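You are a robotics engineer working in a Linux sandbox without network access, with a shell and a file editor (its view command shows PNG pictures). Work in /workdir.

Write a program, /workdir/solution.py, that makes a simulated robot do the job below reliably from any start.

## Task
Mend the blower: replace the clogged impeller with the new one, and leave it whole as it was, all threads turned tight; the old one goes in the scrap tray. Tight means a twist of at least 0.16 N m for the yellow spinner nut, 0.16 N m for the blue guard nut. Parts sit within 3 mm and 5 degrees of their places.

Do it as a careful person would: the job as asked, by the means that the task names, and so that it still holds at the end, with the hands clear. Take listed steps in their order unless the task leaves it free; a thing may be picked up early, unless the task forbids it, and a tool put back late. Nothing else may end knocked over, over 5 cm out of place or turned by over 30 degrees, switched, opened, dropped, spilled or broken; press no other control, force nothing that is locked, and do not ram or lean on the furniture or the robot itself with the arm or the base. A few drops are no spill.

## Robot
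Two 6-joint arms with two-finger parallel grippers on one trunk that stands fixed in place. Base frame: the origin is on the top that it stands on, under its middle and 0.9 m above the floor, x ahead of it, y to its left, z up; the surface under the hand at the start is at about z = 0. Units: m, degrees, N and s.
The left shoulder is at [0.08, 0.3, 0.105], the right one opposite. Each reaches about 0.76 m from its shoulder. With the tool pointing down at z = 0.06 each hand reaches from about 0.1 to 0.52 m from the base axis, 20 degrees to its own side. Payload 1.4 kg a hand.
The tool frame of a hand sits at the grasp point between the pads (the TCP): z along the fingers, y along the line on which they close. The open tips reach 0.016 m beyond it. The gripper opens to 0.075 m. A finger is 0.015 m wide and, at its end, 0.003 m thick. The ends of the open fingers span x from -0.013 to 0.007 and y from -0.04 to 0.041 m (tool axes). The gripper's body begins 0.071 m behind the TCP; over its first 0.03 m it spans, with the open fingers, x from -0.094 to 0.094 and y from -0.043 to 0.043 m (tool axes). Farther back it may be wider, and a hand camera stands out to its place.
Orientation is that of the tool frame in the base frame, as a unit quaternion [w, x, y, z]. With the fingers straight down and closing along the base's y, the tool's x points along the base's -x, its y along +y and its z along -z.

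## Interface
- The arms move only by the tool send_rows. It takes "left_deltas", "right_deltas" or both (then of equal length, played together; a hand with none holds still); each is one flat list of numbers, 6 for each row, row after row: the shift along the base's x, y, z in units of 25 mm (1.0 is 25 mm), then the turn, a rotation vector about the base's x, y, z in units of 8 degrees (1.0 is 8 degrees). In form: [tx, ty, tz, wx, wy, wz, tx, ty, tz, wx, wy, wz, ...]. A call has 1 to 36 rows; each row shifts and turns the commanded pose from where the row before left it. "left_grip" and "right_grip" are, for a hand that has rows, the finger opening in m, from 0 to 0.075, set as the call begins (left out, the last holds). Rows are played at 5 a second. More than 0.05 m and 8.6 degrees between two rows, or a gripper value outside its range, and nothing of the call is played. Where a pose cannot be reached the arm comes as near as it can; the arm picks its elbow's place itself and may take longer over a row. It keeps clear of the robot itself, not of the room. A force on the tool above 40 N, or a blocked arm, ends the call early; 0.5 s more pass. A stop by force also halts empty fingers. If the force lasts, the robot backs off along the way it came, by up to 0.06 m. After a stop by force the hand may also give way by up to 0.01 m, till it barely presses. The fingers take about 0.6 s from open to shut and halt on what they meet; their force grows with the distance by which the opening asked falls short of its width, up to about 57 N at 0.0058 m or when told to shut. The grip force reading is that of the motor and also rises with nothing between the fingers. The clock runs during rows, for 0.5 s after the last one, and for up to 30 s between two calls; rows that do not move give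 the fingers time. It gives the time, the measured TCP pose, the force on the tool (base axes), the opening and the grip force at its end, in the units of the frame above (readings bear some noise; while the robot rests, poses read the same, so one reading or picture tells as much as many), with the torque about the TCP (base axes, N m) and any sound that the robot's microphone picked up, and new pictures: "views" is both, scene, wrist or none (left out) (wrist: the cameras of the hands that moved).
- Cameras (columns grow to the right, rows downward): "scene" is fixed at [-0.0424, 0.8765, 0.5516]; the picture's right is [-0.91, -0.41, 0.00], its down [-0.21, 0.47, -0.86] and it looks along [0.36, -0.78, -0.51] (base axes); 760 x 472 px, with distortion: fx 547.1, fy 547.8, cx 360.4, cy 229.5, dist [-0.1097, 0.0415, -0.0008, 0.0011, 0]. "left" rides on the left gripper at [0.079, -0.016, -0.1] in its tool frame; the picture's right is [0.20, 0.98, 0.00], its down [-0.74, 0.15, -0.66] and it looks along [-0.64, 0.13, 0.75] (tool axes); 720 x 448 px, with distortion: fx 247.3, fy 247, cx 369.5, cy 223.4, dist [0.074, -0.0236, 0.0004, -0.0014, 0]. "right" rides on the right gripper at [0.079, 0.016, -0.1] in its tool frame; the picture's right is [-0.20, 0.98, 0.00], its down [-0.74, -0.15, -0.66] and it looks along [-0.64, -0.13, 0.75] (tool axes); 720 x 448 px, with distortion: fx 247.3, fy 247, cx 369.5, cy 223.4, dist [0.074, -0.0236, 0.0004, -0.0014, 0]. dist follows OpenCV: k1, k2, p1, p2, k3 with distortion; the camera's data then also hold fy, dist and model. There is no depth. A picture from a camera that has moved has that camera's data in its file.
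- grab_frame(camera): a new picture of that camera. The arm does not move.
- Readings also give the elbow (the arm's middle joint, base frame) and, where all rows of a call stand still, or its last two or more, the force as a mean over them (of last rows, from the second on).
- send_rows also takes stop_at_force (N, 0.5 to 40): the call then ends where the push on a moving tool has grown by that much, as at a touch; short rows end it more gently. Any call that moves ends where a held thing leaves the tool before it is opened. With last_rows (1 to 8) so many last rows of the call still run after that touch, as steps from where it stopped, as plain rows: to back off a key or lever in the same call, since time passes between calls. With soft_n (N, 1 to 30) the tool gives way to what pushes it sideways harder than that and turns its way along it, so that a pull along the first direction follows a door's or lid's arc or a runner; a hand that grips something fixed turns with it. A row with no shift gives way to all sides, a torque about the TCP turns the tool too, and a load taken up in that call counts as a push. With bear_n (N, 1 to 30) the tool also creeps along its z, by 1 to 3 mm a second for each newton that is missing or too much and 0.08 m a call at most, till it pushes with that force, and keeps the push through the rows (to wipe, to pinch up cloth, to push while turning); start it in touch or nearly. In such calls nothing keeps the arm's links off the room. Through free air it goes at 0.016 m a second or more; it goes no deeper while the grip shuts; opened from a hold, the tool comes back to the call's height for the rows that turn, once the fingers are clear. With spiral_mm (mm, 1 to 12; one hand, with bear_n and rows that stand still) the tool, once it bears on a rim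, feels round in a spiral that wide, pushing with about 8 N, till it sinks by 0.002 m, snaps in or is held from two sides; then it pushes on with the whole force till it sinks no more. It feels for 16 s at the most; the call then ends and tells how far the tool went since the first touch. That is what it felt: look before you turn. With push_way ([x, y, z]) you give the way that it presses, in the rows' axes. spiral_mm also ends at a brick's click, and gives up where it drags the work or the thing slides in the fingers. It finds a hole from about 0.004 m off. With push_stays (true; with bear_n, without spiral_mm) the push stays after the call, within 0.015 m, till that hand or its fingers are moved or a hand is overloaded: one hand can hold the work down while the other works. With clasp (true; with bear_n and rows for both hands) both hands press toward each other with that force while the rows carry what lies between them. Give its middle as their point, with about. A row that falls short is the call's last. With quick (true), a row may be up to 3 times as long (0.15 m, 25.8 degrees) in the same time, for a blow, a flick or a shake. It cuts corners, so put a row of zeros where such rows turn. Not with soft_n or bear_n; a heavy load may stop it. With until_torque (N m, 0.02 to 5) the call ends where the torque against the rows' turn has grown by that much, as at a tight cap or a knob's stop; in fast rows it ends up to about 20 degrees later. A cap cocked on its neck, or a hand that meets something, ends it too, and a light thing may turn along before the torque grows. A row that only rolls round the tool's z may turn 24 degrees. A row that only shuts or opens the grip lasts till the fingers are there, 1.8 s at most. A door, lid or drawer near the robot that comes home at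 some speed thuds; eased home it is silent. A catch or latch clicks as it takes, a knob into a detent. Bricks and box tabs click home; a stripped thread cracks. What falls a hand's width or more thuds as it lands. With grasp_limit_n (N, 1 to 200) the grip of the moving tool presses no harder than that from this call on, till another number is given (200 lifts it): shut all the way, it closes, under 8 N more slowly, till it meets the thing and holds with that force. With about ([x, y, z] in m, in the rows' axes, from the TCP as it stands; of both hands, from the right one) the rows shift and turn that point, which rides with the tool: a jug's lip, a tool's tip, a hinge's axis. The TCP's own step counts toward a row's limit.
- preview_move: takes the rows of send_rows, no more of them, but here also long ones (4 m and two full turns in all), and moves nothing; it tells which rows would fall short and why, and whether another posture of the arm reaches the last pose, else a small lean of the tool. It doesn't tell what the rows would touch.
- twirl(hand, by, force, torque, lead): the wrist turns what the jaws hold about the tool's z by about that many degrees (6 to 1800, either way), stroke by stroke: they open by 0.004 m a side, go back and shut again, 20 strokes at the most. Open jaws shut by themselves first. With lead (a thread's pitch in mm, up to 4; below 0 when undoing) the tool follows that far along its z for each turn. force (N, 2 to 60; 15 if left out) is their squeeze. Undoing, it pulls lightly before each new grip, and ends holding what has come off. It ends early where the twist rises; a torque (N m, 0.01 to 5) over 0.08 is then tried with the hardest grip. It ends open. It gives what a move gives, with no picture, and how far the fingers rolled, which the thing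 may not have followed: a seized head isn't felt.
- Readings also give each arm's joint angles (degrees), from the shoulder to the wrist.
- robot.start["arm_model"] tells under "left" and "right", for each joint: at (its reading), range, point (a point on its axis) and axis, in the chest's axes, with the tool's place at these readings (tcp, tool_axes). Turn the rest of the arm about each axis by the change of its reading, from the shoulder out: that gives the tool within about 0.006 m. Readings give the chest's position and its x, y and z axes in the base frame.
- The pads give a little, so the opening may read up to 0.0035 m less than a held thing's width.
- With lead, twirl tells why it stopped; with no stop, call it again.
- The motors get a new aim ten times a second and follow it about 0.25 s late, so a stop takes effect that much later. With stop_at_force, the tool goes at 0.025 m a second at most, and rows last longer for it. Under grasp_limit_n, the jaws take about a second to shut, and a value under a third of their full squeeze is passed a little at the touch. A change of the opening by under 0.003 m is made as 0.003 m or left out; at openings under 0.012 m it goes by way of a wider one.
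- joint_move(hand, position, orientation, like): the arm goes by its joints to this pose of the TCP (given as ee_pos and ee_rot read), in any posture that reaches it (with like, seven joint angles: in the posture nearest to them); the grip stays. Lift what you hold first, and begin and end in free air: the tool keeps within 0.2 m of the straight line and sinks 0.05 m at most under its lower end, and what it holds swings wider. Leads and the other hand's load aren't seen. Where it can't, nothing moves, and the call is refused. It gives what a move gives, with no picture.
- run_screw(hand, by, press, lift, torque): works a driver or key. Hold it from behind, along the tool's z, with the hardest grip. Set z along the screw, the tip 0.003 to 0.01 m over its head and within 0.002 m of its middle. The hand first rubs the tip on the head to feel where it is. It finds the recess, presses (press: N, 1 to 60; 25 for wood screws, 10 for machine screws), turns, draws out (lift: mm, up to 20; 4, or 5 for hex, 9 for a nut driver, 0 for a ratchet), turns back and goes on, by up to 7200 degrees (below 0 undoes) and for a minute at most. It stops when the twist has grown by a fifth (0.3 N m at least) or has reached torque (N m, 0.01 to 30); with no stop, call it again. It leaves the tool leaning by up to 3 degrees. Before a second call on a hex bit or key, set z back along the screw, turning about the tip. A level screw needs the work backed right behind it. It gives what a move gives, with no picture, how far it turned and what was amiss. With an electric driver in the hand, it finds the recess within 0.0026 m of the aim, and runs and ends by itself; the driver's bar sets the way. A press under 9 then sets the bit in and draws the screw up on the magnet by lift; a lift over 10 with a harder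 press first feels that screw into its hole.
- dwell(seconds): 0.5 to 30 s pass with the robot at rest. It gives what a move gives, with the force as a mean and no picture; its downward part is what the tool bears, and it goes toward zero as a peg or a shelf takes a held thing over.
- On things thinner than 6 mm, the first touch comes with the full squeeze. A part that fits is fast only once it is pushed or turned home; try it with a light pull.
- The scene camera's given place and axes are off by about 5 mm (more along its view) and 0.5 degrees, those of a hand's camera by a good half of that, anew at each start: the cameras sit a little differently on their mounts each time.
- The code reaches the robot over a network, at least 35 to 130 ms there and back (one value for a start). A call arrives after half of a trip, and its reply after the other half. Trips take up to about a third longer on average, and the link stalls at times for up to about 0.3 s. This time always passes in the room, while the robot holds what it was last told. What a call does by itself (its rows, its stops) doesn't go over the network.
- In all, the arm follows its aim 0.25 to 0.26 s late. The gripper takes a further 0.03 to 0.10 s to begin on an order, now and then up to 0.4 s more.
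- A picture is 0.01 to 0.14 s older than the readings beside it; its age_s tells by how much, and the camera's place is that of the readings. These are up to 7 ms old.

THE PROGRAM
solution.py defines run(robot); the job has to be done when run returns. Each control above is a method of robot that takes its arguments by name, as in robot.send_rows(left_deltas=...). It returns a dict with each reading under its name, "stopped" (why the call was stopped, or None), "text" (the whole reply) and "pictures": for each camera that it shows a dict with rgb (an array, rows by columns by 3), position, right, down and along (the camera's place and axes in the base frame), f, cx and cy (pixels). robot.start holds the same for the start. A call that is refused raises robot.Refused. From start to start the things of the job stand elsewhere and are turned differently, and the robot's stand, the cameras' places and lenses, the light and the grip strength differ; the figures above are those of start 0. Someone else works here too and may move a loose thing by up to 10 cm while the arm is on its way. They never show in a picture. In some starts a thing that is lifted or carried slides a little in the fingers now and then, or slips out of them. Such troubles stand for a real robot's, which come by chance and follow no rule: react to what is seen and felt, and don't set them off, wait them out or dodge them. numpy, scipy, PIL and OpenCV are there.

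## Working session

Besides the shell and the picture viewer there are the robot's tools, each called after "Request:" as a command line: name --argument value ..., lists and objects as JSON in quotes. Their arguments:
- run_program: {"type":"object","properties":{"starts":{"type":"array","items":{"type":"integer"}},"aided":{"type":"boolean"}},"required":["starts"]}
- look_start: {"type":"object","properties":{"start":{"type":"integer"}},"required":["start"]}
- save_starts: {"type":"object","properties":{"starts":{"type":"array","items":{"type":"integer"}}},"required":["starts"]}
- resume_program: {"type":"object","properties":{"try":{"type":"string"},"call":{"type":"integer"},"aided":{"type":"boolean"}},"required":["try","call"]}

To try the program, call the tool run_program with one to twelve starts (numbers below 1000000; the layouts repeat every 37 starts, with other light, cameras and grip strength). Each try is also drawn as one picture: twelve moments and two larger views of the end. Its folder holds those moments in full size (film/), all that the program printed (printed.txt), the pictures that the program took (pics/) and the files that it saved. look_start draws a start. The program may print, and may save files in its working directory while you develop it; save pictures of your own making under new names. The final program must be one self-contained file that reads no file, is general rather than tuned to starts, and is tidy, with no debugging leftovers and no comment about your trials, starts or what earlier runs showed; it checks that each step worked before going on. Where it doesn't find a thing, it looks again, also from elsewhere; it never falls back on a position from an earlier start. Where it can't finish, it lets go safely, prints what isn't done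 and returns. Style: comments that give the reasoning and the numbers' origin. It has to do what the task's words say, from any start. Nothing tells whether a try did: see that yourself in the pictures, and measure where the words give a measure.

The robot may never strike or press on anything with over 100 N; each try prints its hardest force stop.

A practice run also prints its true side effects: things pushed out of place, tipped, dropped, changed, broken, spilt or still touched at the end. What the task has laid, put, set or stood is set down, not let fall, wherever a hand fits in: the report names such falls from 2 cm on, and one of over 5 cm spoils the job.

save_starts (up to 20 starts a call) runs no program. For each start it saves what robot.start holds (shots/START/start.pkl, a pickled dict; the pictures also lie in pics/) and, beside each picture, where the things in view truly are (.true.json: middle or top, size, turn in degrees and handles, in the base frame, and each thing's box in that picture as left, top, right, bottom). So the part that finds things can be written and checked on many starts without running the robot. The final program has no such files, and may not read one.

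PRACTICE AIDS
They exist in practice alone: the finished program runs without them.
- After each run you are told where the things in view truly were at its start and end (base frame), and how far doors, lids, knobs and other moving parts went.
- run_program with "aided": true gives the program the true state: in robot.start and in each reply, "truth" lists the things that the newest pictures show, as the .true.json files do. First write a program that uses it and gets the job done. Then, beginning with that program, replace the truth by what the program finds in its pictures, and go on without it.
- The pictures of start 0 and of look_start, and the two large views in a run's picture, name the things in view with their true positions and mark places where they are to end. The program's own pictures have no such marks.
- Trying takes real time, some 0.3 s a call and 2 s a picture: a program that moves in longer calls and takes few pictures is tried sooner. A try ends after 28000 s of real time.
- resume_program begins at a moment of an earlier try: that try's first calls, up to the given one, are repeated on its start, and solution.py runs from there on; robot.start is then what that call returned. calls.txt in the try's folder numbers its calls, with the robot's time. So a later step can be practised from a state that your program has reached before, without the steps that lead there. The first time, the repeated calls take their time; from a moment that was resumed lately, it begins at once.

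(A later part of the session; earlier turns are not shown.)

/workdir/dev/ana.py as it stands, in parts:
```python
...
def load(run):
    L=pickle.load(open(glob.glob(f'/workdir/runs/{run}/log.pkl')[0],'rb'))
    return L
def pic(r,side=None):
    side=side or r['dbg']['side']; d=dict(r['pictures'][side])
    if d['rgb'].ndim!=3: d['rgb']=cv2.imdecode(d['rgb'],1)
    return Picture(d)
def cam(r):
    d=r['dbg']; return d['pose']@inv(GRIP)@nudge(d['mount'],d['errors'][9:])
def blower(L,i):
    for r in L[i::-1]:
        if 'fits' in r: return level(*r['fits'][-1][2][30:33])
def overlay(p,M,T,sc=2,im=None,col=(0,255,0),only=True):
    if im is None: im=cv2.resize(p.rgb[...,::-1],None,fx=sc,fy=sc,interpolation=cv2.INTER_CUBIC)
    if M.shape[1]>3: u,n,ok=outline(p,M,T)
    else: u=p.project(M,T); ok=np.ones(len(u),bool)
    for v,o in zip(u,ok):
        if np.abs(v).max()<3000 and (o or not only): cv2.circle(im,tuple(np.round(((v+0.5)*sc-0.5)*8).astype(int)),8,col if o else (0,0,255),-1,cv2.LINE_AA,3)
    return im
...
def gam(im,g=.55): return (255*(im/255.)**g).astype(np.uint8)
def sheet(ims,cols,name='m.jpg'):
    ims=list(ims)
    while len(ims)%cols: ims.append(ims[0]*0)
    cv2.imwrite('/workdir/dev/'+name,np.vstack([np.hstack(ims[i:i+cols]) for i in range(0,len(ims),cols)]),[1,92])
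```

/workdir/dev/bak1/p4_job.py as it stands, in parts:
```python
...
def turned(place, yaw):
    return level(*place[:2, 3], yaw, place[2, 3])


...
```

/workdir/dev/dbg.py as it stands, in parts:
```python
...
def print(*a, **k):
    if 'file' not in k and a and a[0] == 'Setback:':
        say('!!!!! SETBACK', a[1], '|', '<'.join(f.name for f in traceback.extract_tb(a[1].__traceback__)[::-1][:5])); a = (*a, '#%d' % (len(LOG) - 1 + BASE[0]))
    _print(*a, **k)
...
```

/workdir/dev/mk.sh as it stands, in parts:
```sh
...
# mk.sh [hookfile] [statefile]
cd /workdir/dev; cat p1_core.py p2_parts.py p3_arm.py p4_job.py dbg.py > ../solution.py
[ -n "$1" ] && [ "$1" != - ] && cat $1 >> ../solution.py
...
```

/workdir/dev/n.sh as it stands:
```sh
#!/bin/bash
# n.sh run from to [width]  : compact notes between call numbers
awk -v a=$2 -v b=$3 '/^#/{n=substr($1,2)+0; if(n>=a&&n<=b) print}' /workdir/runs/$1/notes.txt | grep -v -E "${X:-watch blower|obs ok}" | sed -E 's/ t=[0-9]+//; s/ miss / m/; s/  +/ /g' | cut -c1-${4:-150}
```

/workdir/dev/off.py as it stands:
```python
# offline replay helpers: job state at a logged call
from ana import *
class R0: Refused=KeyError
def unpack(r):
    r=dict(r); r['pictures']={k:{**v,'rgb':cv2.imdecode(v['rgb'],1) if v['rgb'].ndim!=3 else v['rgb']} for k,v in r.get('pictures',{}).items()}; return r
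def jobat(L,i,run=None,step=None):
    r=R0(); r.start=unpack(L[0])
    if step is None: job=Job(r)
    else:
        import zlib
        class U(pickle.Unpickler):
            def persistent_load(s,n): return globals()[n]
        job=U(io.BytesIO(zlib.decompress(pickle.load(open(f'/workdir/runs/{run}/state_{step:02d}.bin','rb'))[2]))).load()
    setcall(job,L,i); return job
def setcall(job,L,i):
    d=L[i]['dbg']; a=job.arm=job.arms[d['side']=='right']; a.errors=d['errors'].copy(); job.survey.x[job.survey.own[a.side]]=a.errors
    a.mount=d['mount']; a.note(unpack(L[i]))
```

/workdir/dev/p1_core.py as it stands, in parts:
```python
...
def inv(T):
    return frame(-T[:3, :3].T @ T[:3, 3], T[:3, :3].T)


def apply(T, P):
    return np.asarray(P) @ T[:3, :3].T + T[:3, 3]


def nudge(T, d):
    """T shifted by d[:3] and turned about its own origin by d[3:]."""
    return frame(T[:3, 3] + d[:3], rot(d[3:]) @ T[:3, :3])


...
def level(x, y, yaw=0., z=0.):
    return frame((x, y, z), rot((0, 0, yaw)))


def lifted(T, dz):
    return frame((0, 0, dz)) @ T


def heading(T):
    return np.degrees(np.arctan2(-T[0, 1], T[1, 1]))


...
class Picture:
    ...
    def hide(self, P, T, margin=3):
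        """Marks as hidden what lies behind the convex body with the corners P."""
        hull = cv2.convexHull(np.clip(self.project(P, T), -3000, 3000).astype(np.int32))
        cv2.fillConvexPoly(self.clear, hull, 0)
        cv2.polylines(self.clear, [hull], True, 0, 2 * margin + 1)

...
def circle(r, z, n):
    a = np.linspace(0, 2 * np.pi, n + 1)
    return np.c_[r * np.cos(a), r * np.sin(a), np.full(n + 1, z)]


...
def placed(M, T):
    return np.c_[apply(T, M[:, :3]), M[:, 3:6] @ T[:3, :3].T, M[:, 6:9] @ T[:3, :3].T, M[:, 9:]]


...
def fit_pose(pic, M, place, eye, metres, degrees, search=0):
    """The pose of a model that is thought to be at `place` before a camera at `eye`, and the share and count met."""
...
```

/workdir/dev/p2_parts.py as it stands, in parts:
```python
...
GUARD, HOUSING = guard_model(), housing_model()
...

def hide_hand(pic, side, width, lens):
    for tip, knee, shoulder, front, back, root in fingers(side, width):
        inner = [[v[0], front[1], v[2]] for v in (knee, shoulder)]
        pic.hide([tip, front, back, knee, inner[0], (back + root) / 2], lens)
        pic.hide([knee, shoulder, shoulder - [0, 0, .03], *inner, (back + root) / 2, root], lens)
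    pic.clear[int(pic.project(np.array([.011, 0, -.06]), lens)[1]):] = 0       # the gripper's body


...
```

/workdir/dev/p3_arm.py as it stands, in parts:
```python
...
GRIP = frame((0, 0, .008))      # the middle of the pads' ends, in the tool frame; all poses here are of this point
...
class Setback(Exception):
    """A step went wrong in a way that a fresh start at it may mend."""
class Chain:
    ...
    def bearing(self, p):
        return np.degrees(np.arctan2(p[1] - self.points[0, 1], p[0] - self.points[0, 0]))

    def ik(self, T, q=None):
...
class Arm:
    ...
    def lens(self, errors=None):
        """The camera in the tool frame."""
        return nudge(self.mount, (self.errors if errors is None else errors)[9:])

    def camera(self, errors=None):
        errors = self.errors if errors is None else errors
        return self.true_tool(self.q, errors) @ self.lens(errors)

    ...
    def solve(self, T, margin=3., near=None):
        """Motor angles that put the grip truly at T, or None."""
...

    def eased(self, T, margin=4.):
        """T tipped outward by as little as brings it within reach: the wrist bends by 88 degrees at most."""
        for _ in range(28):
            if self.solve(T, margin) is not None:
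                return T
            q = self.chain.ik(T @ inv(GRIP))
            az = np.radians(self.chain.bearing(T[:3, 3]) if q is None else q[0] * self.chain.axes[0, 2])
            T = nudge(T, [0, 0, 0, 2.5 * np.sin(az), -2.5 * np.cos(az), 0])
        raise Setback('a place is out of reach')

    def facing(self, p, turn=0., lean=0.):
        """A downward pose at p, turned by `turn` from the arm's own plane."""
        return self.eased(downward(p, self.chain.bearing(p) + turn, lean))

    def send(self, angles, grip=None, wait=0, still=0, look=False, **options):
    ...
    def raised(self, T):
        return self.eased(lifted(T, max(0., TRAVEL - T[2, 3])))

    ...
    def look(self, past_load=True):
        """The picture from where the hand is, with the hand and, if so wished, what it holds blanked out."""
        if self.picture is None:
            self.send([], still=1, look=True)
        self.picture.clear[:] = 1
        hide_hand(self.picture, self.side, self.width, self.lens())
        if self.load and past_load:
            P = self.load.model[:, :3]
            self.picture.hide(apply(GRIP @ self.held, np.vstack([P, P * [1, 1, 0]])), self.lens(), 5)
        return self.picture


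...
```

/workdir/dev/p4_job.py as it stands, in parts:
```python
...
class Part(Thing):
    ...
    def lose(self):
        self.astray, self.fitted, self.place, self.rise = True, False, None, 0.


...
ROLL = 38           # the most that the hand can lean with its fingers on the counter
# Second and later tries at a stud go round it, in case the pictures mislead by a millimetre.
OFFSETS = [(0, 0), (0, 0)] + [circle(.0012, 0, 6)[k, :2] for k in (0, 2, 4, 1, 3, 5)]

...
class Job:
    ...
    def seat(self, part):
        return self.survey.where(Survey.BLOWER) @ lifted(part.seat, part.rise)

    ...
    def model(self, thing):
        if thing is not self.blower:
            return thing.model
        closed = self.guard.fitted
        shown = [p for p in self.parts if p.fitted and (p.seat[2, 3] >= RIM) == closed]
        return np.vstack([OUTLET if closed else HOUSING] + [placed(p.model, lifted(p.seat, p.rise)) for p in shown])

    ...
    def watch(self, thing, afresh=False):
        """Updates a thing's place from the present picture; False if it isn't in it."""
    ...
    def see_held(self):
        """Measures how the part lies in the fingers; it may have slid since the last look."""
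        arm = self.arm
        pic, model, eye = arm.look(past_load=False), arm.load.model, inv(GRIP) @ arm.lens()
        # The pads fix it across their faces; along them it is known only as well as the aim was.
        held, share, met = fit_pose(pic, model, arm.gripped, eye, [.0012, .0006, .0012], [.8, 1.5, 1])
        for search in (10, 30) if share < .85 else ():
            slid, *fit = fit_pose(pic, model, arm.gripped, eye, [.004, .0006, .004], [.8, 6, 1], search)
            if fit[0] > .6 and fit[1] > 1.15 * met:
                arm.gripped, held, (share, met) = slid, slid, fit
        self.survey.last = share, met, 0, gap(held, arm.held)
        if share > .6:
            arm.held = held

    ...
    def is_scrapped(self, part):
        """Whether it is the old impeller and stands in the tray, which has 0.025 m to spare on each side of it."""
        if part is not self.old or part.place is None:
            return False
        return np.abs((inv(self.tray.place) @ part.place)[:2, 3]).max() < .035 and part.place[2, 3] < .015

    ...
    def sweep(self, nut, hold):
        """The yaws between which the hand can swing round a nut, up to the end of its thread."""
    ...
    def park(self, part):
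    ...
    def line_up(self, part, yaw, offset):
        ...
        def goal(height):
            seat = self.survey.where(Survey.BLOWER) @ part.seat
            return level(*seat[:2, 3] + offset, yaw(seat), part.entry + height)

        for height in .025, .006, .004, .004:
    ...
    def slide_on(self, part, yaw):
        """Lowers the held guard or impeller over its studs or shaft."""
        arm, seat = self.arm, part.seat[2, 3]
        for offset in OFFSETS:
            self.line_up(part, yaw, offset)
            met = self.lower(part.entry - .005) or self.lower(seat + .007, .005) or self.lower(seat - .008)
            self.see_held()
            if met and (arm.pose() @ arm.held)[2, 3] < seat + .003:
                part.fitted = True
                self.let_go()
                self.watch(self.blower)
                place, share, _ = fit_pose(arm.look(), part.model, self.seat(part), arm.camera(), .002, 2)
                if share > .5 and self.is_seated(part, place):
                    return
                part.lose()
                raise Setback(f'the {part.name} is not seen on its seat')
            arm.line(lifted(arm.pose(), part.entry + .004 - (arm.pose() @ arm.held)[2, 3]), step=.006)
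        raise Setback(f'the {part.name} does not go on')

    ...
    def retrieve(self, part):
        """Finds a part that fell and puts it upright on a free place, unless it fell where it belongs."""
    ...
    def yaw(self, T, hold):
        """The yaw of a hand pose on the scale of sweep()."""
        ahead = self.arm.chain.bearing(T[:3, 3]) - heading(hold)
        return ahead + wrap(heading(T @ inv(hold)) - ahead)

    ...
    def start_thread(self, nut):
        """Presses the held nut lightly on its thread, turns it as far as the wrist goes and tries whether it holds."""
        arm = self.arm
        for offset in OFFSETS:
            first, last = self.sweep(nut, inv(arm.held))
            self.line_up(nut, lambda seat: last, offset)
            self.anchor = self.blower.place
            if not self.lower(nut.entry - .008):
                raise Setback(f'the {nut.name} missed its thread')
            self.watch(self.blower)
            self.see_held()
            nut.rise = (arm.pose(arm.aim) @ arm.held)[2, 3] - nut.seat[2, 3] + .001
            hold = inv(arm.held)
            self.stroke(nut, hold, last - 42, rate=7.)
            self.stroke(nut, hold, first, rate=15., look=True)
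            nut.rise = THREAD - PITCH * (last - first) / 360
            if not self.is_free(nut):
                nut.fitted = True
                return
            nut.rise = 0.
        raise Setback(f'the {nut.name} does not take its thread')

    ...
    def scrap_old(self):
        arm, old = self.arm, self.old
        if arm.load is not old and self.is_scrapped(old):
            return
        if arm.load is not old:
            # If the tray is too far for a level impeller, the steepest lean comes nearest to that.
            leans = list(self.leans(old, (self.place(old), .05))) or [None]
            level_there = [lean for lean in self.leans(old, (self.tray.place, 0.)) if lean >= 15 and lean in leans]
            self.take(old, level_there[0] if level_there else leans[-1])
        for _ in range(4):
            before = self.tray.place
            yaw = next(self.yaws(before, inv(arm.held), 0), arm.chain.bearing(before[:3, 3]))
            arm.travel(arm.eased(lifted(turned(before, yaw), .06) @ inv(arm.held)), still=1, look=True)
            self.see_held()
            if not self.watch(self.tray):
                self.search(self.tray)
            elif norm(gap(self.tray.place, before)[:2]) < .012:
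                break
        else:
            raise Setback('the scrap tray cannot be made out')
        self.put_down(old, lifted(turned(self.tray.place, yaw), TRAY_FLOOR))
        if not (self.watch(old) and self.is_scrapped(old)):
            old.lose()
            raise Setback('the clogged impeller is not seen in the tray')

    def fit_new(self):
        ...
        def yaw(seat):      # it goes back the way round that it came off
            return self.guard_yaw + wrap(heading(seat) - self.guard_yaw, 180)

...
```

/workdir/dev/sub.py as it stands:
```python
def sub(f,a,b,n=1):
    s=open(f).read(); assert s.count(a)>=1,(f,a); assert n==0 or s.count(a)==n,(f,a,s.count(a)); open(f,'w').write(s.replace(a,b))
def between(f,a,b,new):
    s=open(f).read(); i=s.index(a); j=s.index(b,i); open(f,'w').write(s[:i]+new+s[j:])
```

```bash
cd /workdir/dev; python3 - <<'E'
from off import *
ims=[]
for run in ('012_start0','012_start4','012_start23'):
    L=load(run); idx=[i for i,r in enumerate(L) if 'held' in r and r['dbg']['load']=='guard' and r['dbg']['pose'][2,3]>.16]
    print(run,idx); i=idx[0] if idx[0]>200 else idx[1]; r=L[i]; p=pic(r)
    im=overlay(p,placed(HOUSING,blower(L,i)),cam(r),1.5); ims.append(gam(im,.7)[100:560,200:900])
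sheet(ims,2)
E
```

```text
012_start0 [335, 361, 383, 406, 429, 452]
012_start4 [343, 365, 391, 417, 444, 471]
012_start23 [374, 389, 404, 419, 435, 451]
```

View /workdir/dev/m.jpg

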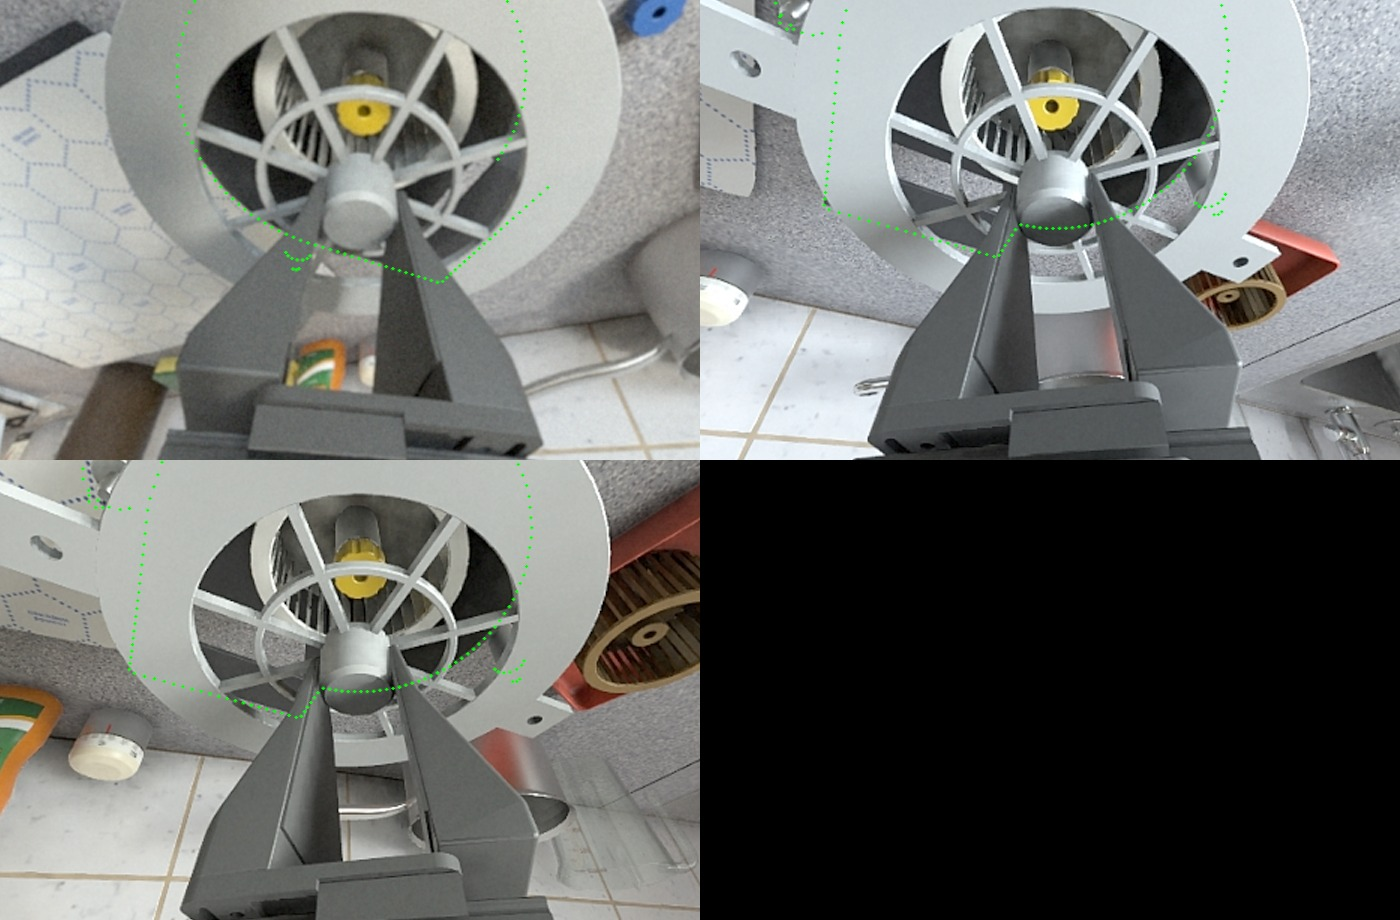

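```bash
cd /workdir/dev; X='lower<' ./n.sh 012_start4 213 216 150; X='lower<' ./n.sh 012_start34 242 244 150; echo; X='obs ok|lower<|settle' ./n.sh 012_start23 228 236 200
```

```text
#213 let_go<put_down r [400.2 184.4 51.6] y56 l34 m[-0.0 0.6 -1.7 -0.1 0.2 0.1] F [0.6 1.5 0.0] Mz 0.01 w41.8 
#214 let_go<put_down r [401.0 186.9 92.8] y56 l37 m[0.8 3.1 -0.5 -0.1 0.1 0.1] F [-0.1 0.3 -1.2] Mz -0.01 w41.8 P 
#214 obs FAIL share 0.43 n 32 chi 6 [0.4 -1.1 1.1 -0.1 -0.4 0.1] [402.2 192.7 56.2 4.0]
#214 spot clogged impeller None 0.00 
#214 watch clogged impeller False est-truth [7.2 6.7 -0.0] yaw 56/-31 tilt 0
#214 !!!!! SETBACK the clogged impeller is not seen in the tray | scrap_old<attempt
#215 back_off<<module> r [401.2 186.4 92.4] y56 l37 m[1.0 2.7 -1.0 -0.2 0.1 0.1] F [0.2 -0.1 -0.6] Mz -0.01 w41.8 
#216 back_off<<module> r [403.5 188.4 197.9] y56 l51 m[2.3 1.9 -2.1 -0.3 0.1 0.1] F [-1.1 -1.1 -0.8] Mz 0.00 w41.8 
#242 let_go<put_down r [390.8 189.4 93.4] y57 l39 m[-2.4 -0.7 -0.7 -0.2 0.3 0.0] F [2.2 2.9 -0.3] Mz 0.02 w42.2 P 
#242 obs FAIL share 0.25 n 19 chi 2 [2.4 -2.2 0.9 -0.1 -0.1 0.0] [396.6 198.7 56.6 4.0]
#242 spot clogged impeller None 0.00 
#242 watch clogged impeller False est-truth [5.6 14.7 0.0] yaw 57/-50 tilt 0
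#242 !!!!! SETBACK the clogged impeller is not seen in the tray | scrap_old<attempt
#243 back_off<<module> r [390.8 190.4 93.7] y57 l39 m[-2.4 0.3 -0.4 -0.2 0.3 0.1] F [2.0 2.4 0.6] Mz -0.02 w42.2 
#244 back_off<<module> r [389.4 191.5 199.6] y57 l51 m[-1.5 1.1 -0.4 -0.1 0.2 0.2] F [3.0 4.7 2.5] Mz -0.04 w42.2 

#228 lift<pick r [209.2 146.9 53.0] y72 l20 m[-0.9 -1.0 -2.8 -0.3 0.1 0.1] F [-1.2 -2.6 -1.6] Mz -0.02 w22.4 P 
#228 held share 0.94 n 49 chi 0 [-1.6 0.2 0.2 0.1 -0.5 -0.0] to seat [-173.2 273.8 -25.1 0.0 -0.4 172.8] tilt 0.2 est-truth [3.2 5.7 0.9] yaw 72/-142 tilt 0
#229 travel<line_up r [208.8 148.9 200.1] y72 l25 m[-0.4 2.0 0.1 0.1 -0.0 0.2] F [0.3 -0.5 -0.3] Mz 0.02 w0.0 heard: thud | stopped in row 6 (right hand): the held thing left the tool; the commanded p
#229 !!!!! SETBACK the new impeller left the fingers | send<line<travel<line_up<slide_on
#230 back_off<<module> r [208.9 148.7 198.2] y72 l25 m[0.8 0.2 -2.5 -0.4 -0.1 0.3] F [0.7 2.0 1.4] Mz -0.05 w42.6 
#231 back_off<<module> r [209.5 149.9 199.9] y72 l25 m[0.5 1.3 -0.1 0.2 -0.1 -0.1] F [-0.5 -3.3 -2.0] Mz 0.01 w42.6 
#232 travel<search r [210.4 150.2 199.5] y72 l25 m[0.9 0.3 -0.5 -0.2 -0.0 0.1] F [-0.8 -3.8 -2.0] Mz 0.00 w42.6 P 
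#232 astray new impeller [232.8 128.1 1.0 1.4 -124.1] est-truth [5.4 5.5 1.0] yaw -0/-129 tilt 0
#232 watch new impeller True est-truth [5.4 5.5 1.0] yaw -0/-129 tilt 0
#233 travel<retrieve r [233.1 128.2 198.9] y126 l20 m[0.3 0.1 -1.1 -0.1 -0.1 -0.1] F [-0.2 -3.3 -3.1] Mz -0.02 w42.6 
#234 travel<retrieve r [233.3 127.2 82.4] y128 l5 m[0.5 -0.9 1.4 0.0 -0.4 -0.1] F [-0.4 0.3 1.1] Mz 0.02 w42.6 P 
#234 astray new impeller [232.0 125.3 0.4 0.2 -32.9] est-truth [5.1 3.3 0.4] yaw 0/-129 tilt 0
#234 watch new impeller True est-truth [5.1 3.3 0.4] yaw 0/-129 tilt 0
#235 travel<approach r [234.5 128.3 199.8] y127 l20 m[1.2 1.2 -0.2 -0.1 -0.2 0.2] F [-0.5 -3.6 -2.5] Mz -0.01 w42.6 
#236 travel<approach r [231.7 125.5 199.7] y68 l22 m[-0.4 0.3 -0.3 -0.3 -0.2 0.4] F [1.7 5.0 2.5] Mz 0.05 w42.6 
```

```bash
cd /workdir/dev; for r in 0 4 23; do echo == $r; awk '/===== 8/,/===== 9/' ../runs/012_start$r/notes.txt | grep -E 'stroke<(tighten|screw_on|start)|is_free (T|F)|lower<' | sed -E 's/ t=[0-9]+//; s/ miss \[[^]]*\]//; s/ l[0-9]+ F//; s/stroke<//; s/<screw_on//; s/ [lr] \[[-0-9.]+ [-0-9.]+ / /; s/ w2[0-9.]+//' | cut -c1-75 | tr -s ' ' | paste - - ; done
```

```text
== 0
#276 lower<start_thread 107.9] y82 [0.2 0.3 0.2] Mz -0.04 	#277 lower<start_thread 105.7] y81 [2.0 -0.8 0.5] Mz 0.00 
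#278 lower<start_thread 105.0] y82 [1.0 0.2 0.6] Mz -0.01 	#279 lower<start_thread 103.3] y82 [1.2 -0.7 1.1] Mz 0.00 
#280 lower<start_thread 102.7] y81 [0.9 1.6 7.4] Mz -0.01 	#282 start_thread 102.9] y40 [-0.6 1.9 2.0] Mz 0.04 
#283 start_thread 102.9] y-158 [-2.5 0.3 3.5] Mz 0.07 P 	#285 is_free False rise 5.33 [0.1 0.8]
#287 screw_on 103.5] y-158 [0.5 1.8 2.4] Mz 0.02 	#289 screw_on 102.9] y-158 [3.8 -0.8 0.4] Mz 0.09 
#291 screw_on 102.0] y-158 [1.6 -2.6 2.5] Mz 0.09 	#293 screw_on 101.2] y-158 [2.3 -1.9 -0.1] Mz 0.05 
#295 screw_on 100.5] y-158 [3.1 -2.6 1.7] Mz 0.01 	#298 screw_on 99.8] y-158 [2.3 -2.1 2.0] Mz 0.06 
#300 screw_on 99.0] y-151 [-1.3 0.7 0.0] Mz 0.05 	#301 screw_on 99.2] y-158 [-0.2 0.5 0.5] Mz 0.04 
#303 screw_on 98.4] y-151 [1.3 0.6 0.5] Mz 0.05 	#304 screw_on 98.4] y-158 [3.2 -1.3 -0.3] Mz 0.02 
#307 screw_on 99.1] y71 [0.7 -0.9 1.8] Mz -0.11 stopped in row 5 (left han	#308 tighten 98.9] y69 [0.1 -0.5 2.7] Mz 0.08 
#309 tighten 99.0] y65 [-2.6 1.5 -0.2] Mz 0.10 	#310 tighten 98.8] y61 [-2.4 0.3 1.1] Mz 0.21 
#311 tighten 98.9] y57 [0.4 0.2 2.5] Mz 0.11 	#312 tighten 98.9] y52 [-0.5 1.4 4.1] Mz -0.01 
#313 tighten 98.9] y49 [0.5 1.8 2.8] Mz 0.09 	#314 tighten 98.8] y46 [-0.2 0.1 2.5] Mz 0.21 
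#315 tighten 98.9] y42 [-0.4 2.2 2.8] Mz 0.30 	#316 tighten 98.9] y38 [0.5 0.4 1.9] Mz 0.20 
#317 tighten 99.0] y34 [-1.9 0.8 0.8] Mz 0.27 	#318 tighten 99.0] y31 [-1.2 0.5 0.5] Mz 0.34 
#319 tighten 98.8] y27 [-3.0 3.4 -0.7] Mz 0.48 	
== 4
#283 lower<start_thread 104.9] y162 [1.8 1.2 0.8] Mz 0.00 	#284 lower<start_thread 102.8] y162 [0.5 -0.3 0.8] Mz 0.03 
#285 lower<start_thread 102.4] y162 [-0.4 0.7 5.7] Mz -0.01 	#286 lower<start_thread 102.1] y162 [-1.5 0.2 6.5] Mz -0.03 
#287 lower<start_thread 101.9] y162 [-0.2 0.2 10.9] Mz -0.01 	#289 start_thread 102.2] y120 [1.8 3.4 7.0] Mz 0.08 
#290 start_thread 101.4] y-77 [-1.5 -2.1 7.3] Mz 0.08 P 	#293 is_free False rise 5.33 [0.0 1.2]
#297 screw_on 103.3] y-77 [-2.9 -2.0 0.4] Mz 0.03 	#300 screw_on 102.4] y-77 [-3.6 -1.6 0.4] Mz 0.04 
#303 screw_on 101.6] y-77 [0.8 1.3 3.3] Mz 0.06 	#305 screw_on 100.6] y-77 [-1.7 1.4 -0.8] Mz 0.08 
#307 screw_on 99.2] y-77 [0.7 0.0 0.0] Mz 0.06 	#309 screw_on 99.1] y-77 [0.1 0.9 1.2] Mz 0.08 
#311 screw_on 98.3] y-70 [2.6 1.8 1.0] Mz 0.07 	#312 screw_on 98.3] y-77 [1.6 1.7 2.9] Mz 0.07 
#314 screw_on 97.5] y-71 [0.4 -0.4 1.1] Mz -0.06 	#315 screw_on 97.5] y-77 [0.0 -0.1 -0.7] Mz 0.07 
#317 screw_on 98.3] y149 [1.5 2.1 2.2] Mz -0.06 stopped in row 5 (right ha	#318 tighten 98.2] y145 [-1.4 -1.9 0.3] Mz 0.10 
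#319 tighten 98.2] y141 [-0.4 -0.7 0.0] Mz 0.18 	#320 tighten 98.2] y138 [0.2 -0.9 -0.1] Mz 0.18 
#321 tighten 98.2] y134 [-1.0 -3.6 0.6] Mz 0.21 	#322 tighten 98.2] y130 [-1.6 -3.5 0.4] Mz 0.25 
#323 tighten 98.2] y126 [-1.1 -1.0 1.0] Mz 0.27 	#324 tighten 97.9] y123 [-2.0 -2.5 -0.5] Mz 0.35 
#325 tighten 97.9] y119 [-3.8 -0.3 0.2] Mz 0.43 	#326 tighten 97.9] y115 [-2.7 -2.0 0.5] Mz 0.42 
== 23
#313 lower<start_thread 104.9] y148 [0.5 -0.1 0.8] Mz 0.04 	#314 lower<start_thread 103.4] y148 [1.8 1.1 2.3] Mz 0.04 
#315 lower<start_thread 103.0] y149 [2.0 1.0 5.4] Mz 0.03 	#316 lower<start_thread 102.7] y149 [0.7 2.1 7.8] Mz 0.02 
#318 start_thread 102.6] y107 [-0.1 1.6 4.2] Mz 0.03 	#319 start_thread 103.0] y-85 [2.7 2.3 3.8] Mz 0.07 P 
#321 is_free False rise 5.35 [0.0 0.2]	#325 screw_on 102.8] y-85 [0.5 1.6 0.8] Mz 0.00 
#328 screw_on 103.0] y-85 [3.1 2.3 1.5] Mz 0.05 	#332 screw_on 102.1] y-85 [-0.4 0.0 2.3] Mz 0.03 
#334 screw_on 100.8] y-85 [3.0 2.1 -1.0] Mz 0.02 	#336 screw_on 99.8] y-86 [-4.4 -3.0 -1.7] Mz 0.03 
#338 screw_on 100.0] y-86 [3.2 2.1 2.5] Mz 0.01 	#340 screw_on 99.2] y-85 [2.3 1.7 2.7] Mz 0.05 
#342 screw_on 98.1] y-85 [0.8 0.9 -0.6] Mz -0.02 	#344 screw_on 97.8] y70 [0.3 0.2 0.0] Mz -0.08 stopped in row 14 (right ha
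#345 tighten 98.1] y67 [0.8 2.6 -0.3] Mz 0.04 	#346 tighten 98.0] y63 [-0.4 -1.5 -0.2] Mz 0.04 
#347 tighten 97.9] y59 [-3.8 -1.4 -0.2] Mz 0.07 	#348 tighten 97.8] y56 [-2.6 -0.9 0.0] Mz 0.14 
#349 tighten 98.0] y52 [-3.2 -2.2 0.2] Mz 0.16 	#350 tighten 97.9] y48 [-4.2 -2.2 -0.5] Mz 0.22 
#351 tighten 98.1] y44 [-3.6 -0.7 -0.4] Mz 0.32 	#352 tighten 97.7] y40 [-2.6 0.2 0.6] Mz 0.34 
#353 tighten 97.9] y37 [0.2 1.9 0.3] Mz 0.31 	#354 tighten 97.7] y33 [-3.3 -1.8 0.7] Mz 0.41 
#355 tighten 97.8] y29 [-5.4 -1.2 -0.5] Mz 0.38 	#356 tighten 98.0] y26 [1.2 3.0 0.6] Mz 0.50 
```

```bash
cd /workdir/dev; python3 - <<'E'
from sub import *
f='p2_parts.py'
sub(f,'''def hide_hand(pic''','''def solids(M):
    """Convex bodies that cover a part; the guard's are such that the blower shows through its grille."""
    if M is not GUARD:
        return [np.vstack([M[:, :3], M[:, :3] * [1, 1, 0]])]
    flat = [np.vstack([circle(a, 0, 32)[k:k + 2], circle(b, 0, 32)[k:k + 2]]) for a, b in ((.06, .087), (.036, .039)) for k in range(32)]
    for count, a, b, half in (8, 0, .06, .0018), (2, .08, .11, .012):       # spokes and ears
        bar = [(x, y, 0) for x in (a, b) for y in (-half, half)]
        flat += [apply(level(0, 0, 360 * k / count), bar) for k in range(count)]
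    return [np.vstack([P, P + (0, 0, .004)]) for P in flat] + [np.vstack([circle(.013, z, 12) for z in (0, .024)])]


def hide_hand(pic''')
f='p3_arm.py'
sub(f,'''        if self.load and past_load:
            P = self.load.model[:, :3]
            self.picture.hide(apply(GRIP @ self.held, np.vstack([P, P * [1, 1, 0]])), self.lens(), 5)
''','''        for body in solids(self.load.model) if self.load and past_load else []:
            self.picture.hide(apply(GRIP @ self.held, body), self.lens())
''')
between(f,'''    def eased(self''','''    def facing''','''    def eased(self, T, margin=4.):
        """T tipped outward, or rolled back, by as little as brings it within reach: the wrist bends by 88 degrees at most."""
        for _ in range(40):
            if self.solve(T, margin) is not None:
                return T
            q = self.chain.ik(T @ inv(GRIP))
            if q is not None and abs(q[5]) + abs(self.errors[5]) > self.chain.limits[5, 1] - margin - 2:
                T = min((T @ level(0, 0, a) for a in (-2.5, 2.5)), key=lambda T: abs(self.chain.ik(T @ inv(GRIP), q)[5]))
            else:
                az = np.radians(self.chain.bearing(T[:3, 3]) if q is None else q[0] * self.chain.axes[0, 2])
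                T = nudge(T, [0, 0, 0, 2.5 * np.sin(az), -2.5 * np.cos(az), 0])
        raise Setback('a place is out of reach')

''')
f='p4_job.py'
between(f,'''        # The pads fix it across their faces''','''        self.survey.last''','''        # The pads fix it across their faces. Along them it is known as well as the aim was, unless its
        # weight has made it slide down or pivot.
        held, share, met = fit_pose(pic, model, arm.gripped, eye, [.001, .0006, .001], [.8, 1.5, 1])
        for search in (10, 30) if share < .62 else ():
            slid, *fit = fit_pose(pic, model, arm.gripped, eye, [.002, .0006, .005], [.8, 6, 1], search)
            if fit[0] > .62 and fit[1] > 1.25 * met:
                arm.gripped, held, (share, met) = slid, slid, fit
''')
sub(f,'''        if share > .6:
            arm.held = held''','''        if share > .55:
            arm.held = held''')
sub(f,'''            old.lose()
            raise Setback('the clogged impeller is not seen in the tray')
''','''            old.astray = True       # a closer look will tell
            self.retrieve(old)
            if not self.is_scrapped(old):
                raise Setback('the clogged impeller did not stay in the tray')
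''')
sub(f,'''# Second and later tries at a stud go round it, in case the pictures mislead by a millimetre.
OFFSETS = [(0, 0), (0, 0)] + [circle(.0012, 0, 6)[k, :2] for k in (0, 2, 4, 1, 3, 5)]''','''# Later tries at a stud go round it, in case the pictures mislead: first along the camera's view, where they are least sure.
OFFSETS = [(0, 0), (0, 0), (.0013, 0), (-.0013, 0), (0, .001), (0, -.001)]''')
sub(f,'''            return level(*seat[:2, 3] + offset, yaw(seat), part.entry + height)
''','''            aside = apply(level(0, 0, yaw(seat) + heading(inv(arm.held))), (*offset, 0))
            return level(*seat[:2, 3] + aside[:2], yaw(seat), part.entry + height)
''')
sub(f,'''        raise Setback(f'the {part.name} does not go on')''','''        self.park(part)     # to grip it anew
        raise Setback(f'the {part.name} does not go on')''')
sub(f,'''        raise Setback(f'the {nut.name} does not take its thread')''','''        self.park(nut)      # to grip it anew
        raise Setback(f'the {nut.name} does not take its thread')''')
E
cat > v8.py <<'E'
from off import *
ims=[]
for run,i in (('012_start0',335),('012_start4',343),('012_start23',374)):
    L=load(run); job=jobat(L,i,run,9); a=job.arm; a.load=job.guard; a.held=a.gripped=L[i]['held']
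    x0=job.survey.x[30:34].copy(); ok=job.watch(job.blower); l=job.survey.last; print(ok,l[:3],(l[3]*([1000]*3+[1]*3)),(job.survey.x[30:34]-x0)*[1000,1000,1,1], np.sqrt(np.diag(job.survey.P)[30:33]))
    p=a.look(); im=overlay(p,placed(job.model(job.blower),job.blower.place),a.camera(),1.05); ims.append(gam(im,.7))
from lay import things
sheet(ims,2)
L=load('012_start34'); job=jobat(L,296,'012_start34',8); a=job.arm; a.load=job.yellow; a.held=L[296]['held']; first,last=job.sweep(job.yellow,inv(a.held)); T=lifted(turned(job.seat(job.yellow),last),.03)@inv(a.held)
print(first,last,a.solve(a.eased(T)),a.solve(a.raised(T)))
E
python3 v8.py
```

```text
True (np.float64(0.7627118644067796), 45, np.float64(0.9665286694152367)) [ 1.17 -0.16 -0.17 -0.02 -0.06 -0.  ] [-0.45  0.73 -0.01  0.  ] [0.  0.  0.7]
True (np.float64(0.7922077922077922), 61, np.float64(2.7289097302595446)) [0.39 1.23 0.54 0.11 0.01 0.37] [-0.72  0.09 -0.33  0.  ] [0.   0.   0.48]
True (np.float64(0.8095238095238095), 51, np.float64(5.4713211537468425)) [ 2.03  1.43  0.42  0.14 -0.04 -0.05] [-0.82  1.98  0.05  0.  ] [0.   0.   0.53]Traceback (most recent call last):
  File "/workdir/dev/v8.py", line 10, in <module>
    print(first,last,a.solve(a.eased(T)),a.solve(a.raised(T)))
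                                                 ~~~~~~~~^^^
  File "<string>", line 611, in raised
  File "<string>", line 541, in eased
ana.Setback: a place is out of reach
```

View /workdir/dev/m.jpg

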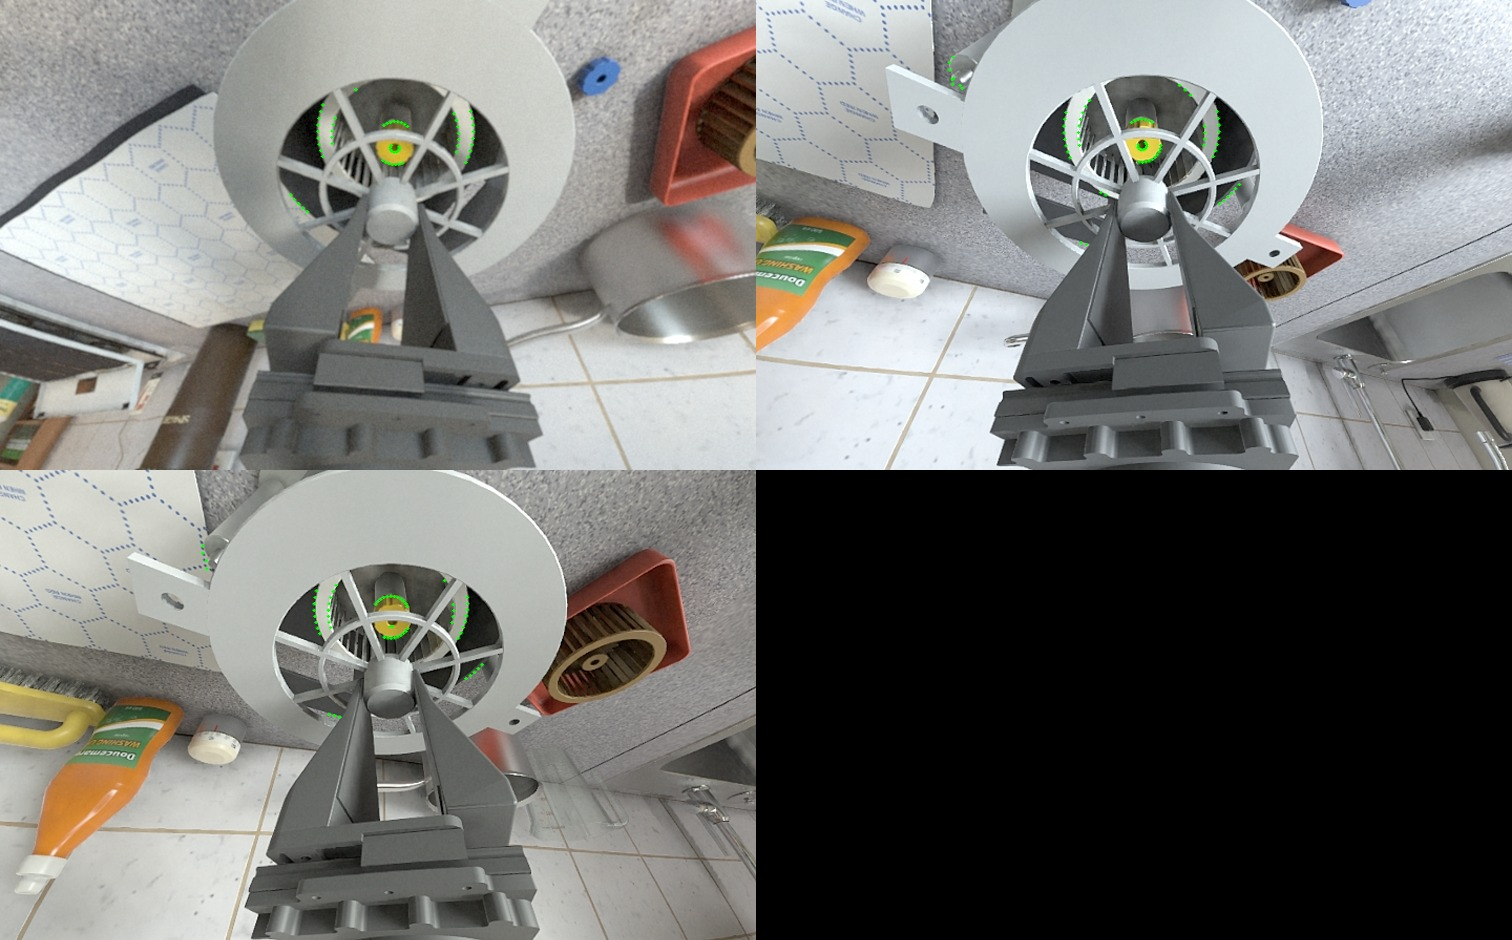

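```bash
cd /workdir/dev; ls; wc -l p1_core.py p2_parts.py p3_arm.py p4_job.py dbg.py fake.py; cat mk.sh; cat n.sh
```

```text
ana.py
bak1
base.py
c.jpg
crop.py
dbg.py
e5.py
ev1.py
fake.py
fit.py
h1.py
kin.py
lay.py
lm.py
m.jpg
m.png
m2.jpg
mk.sh
mont.py
n.sh
off.py
old
ortho.py
p1_core.py
p2_parts.py
p3_arm.py
p4_job.py
poses.pkl
scenes0.jpg
scenes20.jpg
sub.py
t.py
t2.py
t3.py
t4.py
t5.py
t6.py
tab.py
v1.py
v2.py
v3.py
v4.py
v5.py
v6.py
v7.py
v8.py
vis.py
  247 p1_core.py
  167 p2_parts.py
  307 p3_arm.py
  856 p4_job.py
  110 dbg.py
   60 fake.py
 1747 total
#!/bin/bash
# mk.sh [hookfile] [statefile]
cd /workdir/dev; cat p1_core.py p2_parts.py p3_arm.py p4_job.py dbg.py > ../solution.py
[ -n "$1" ] && [ "$1" != - ] && cat $1 >> ../solution.py
[ -n "$2" ] && { echo "STATE = '$(base64 -w0 $2)'" >> ../solution.py; python3 -c "import pickle;print('resume call',pickle.load(open('$2','rb'))[:2])"; }
python3 -m py_compile ../solution.py
#!/bin/bash
# n.sh run from to [width]  : compact notes between call numbers
awk -v a=$2 -v b=$3 '/^#/{n=substr($1,2)+0; if(n>=a&&n<=b) print}' /workdir/runs/$1/notes.txt | grep -v -E "${X:-watch blower|obs ok}" | sed -E 's/ t=[0-9]+//; s/ miss / m/; s/  +/ /g' | cut -c1-${4:-150}
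```

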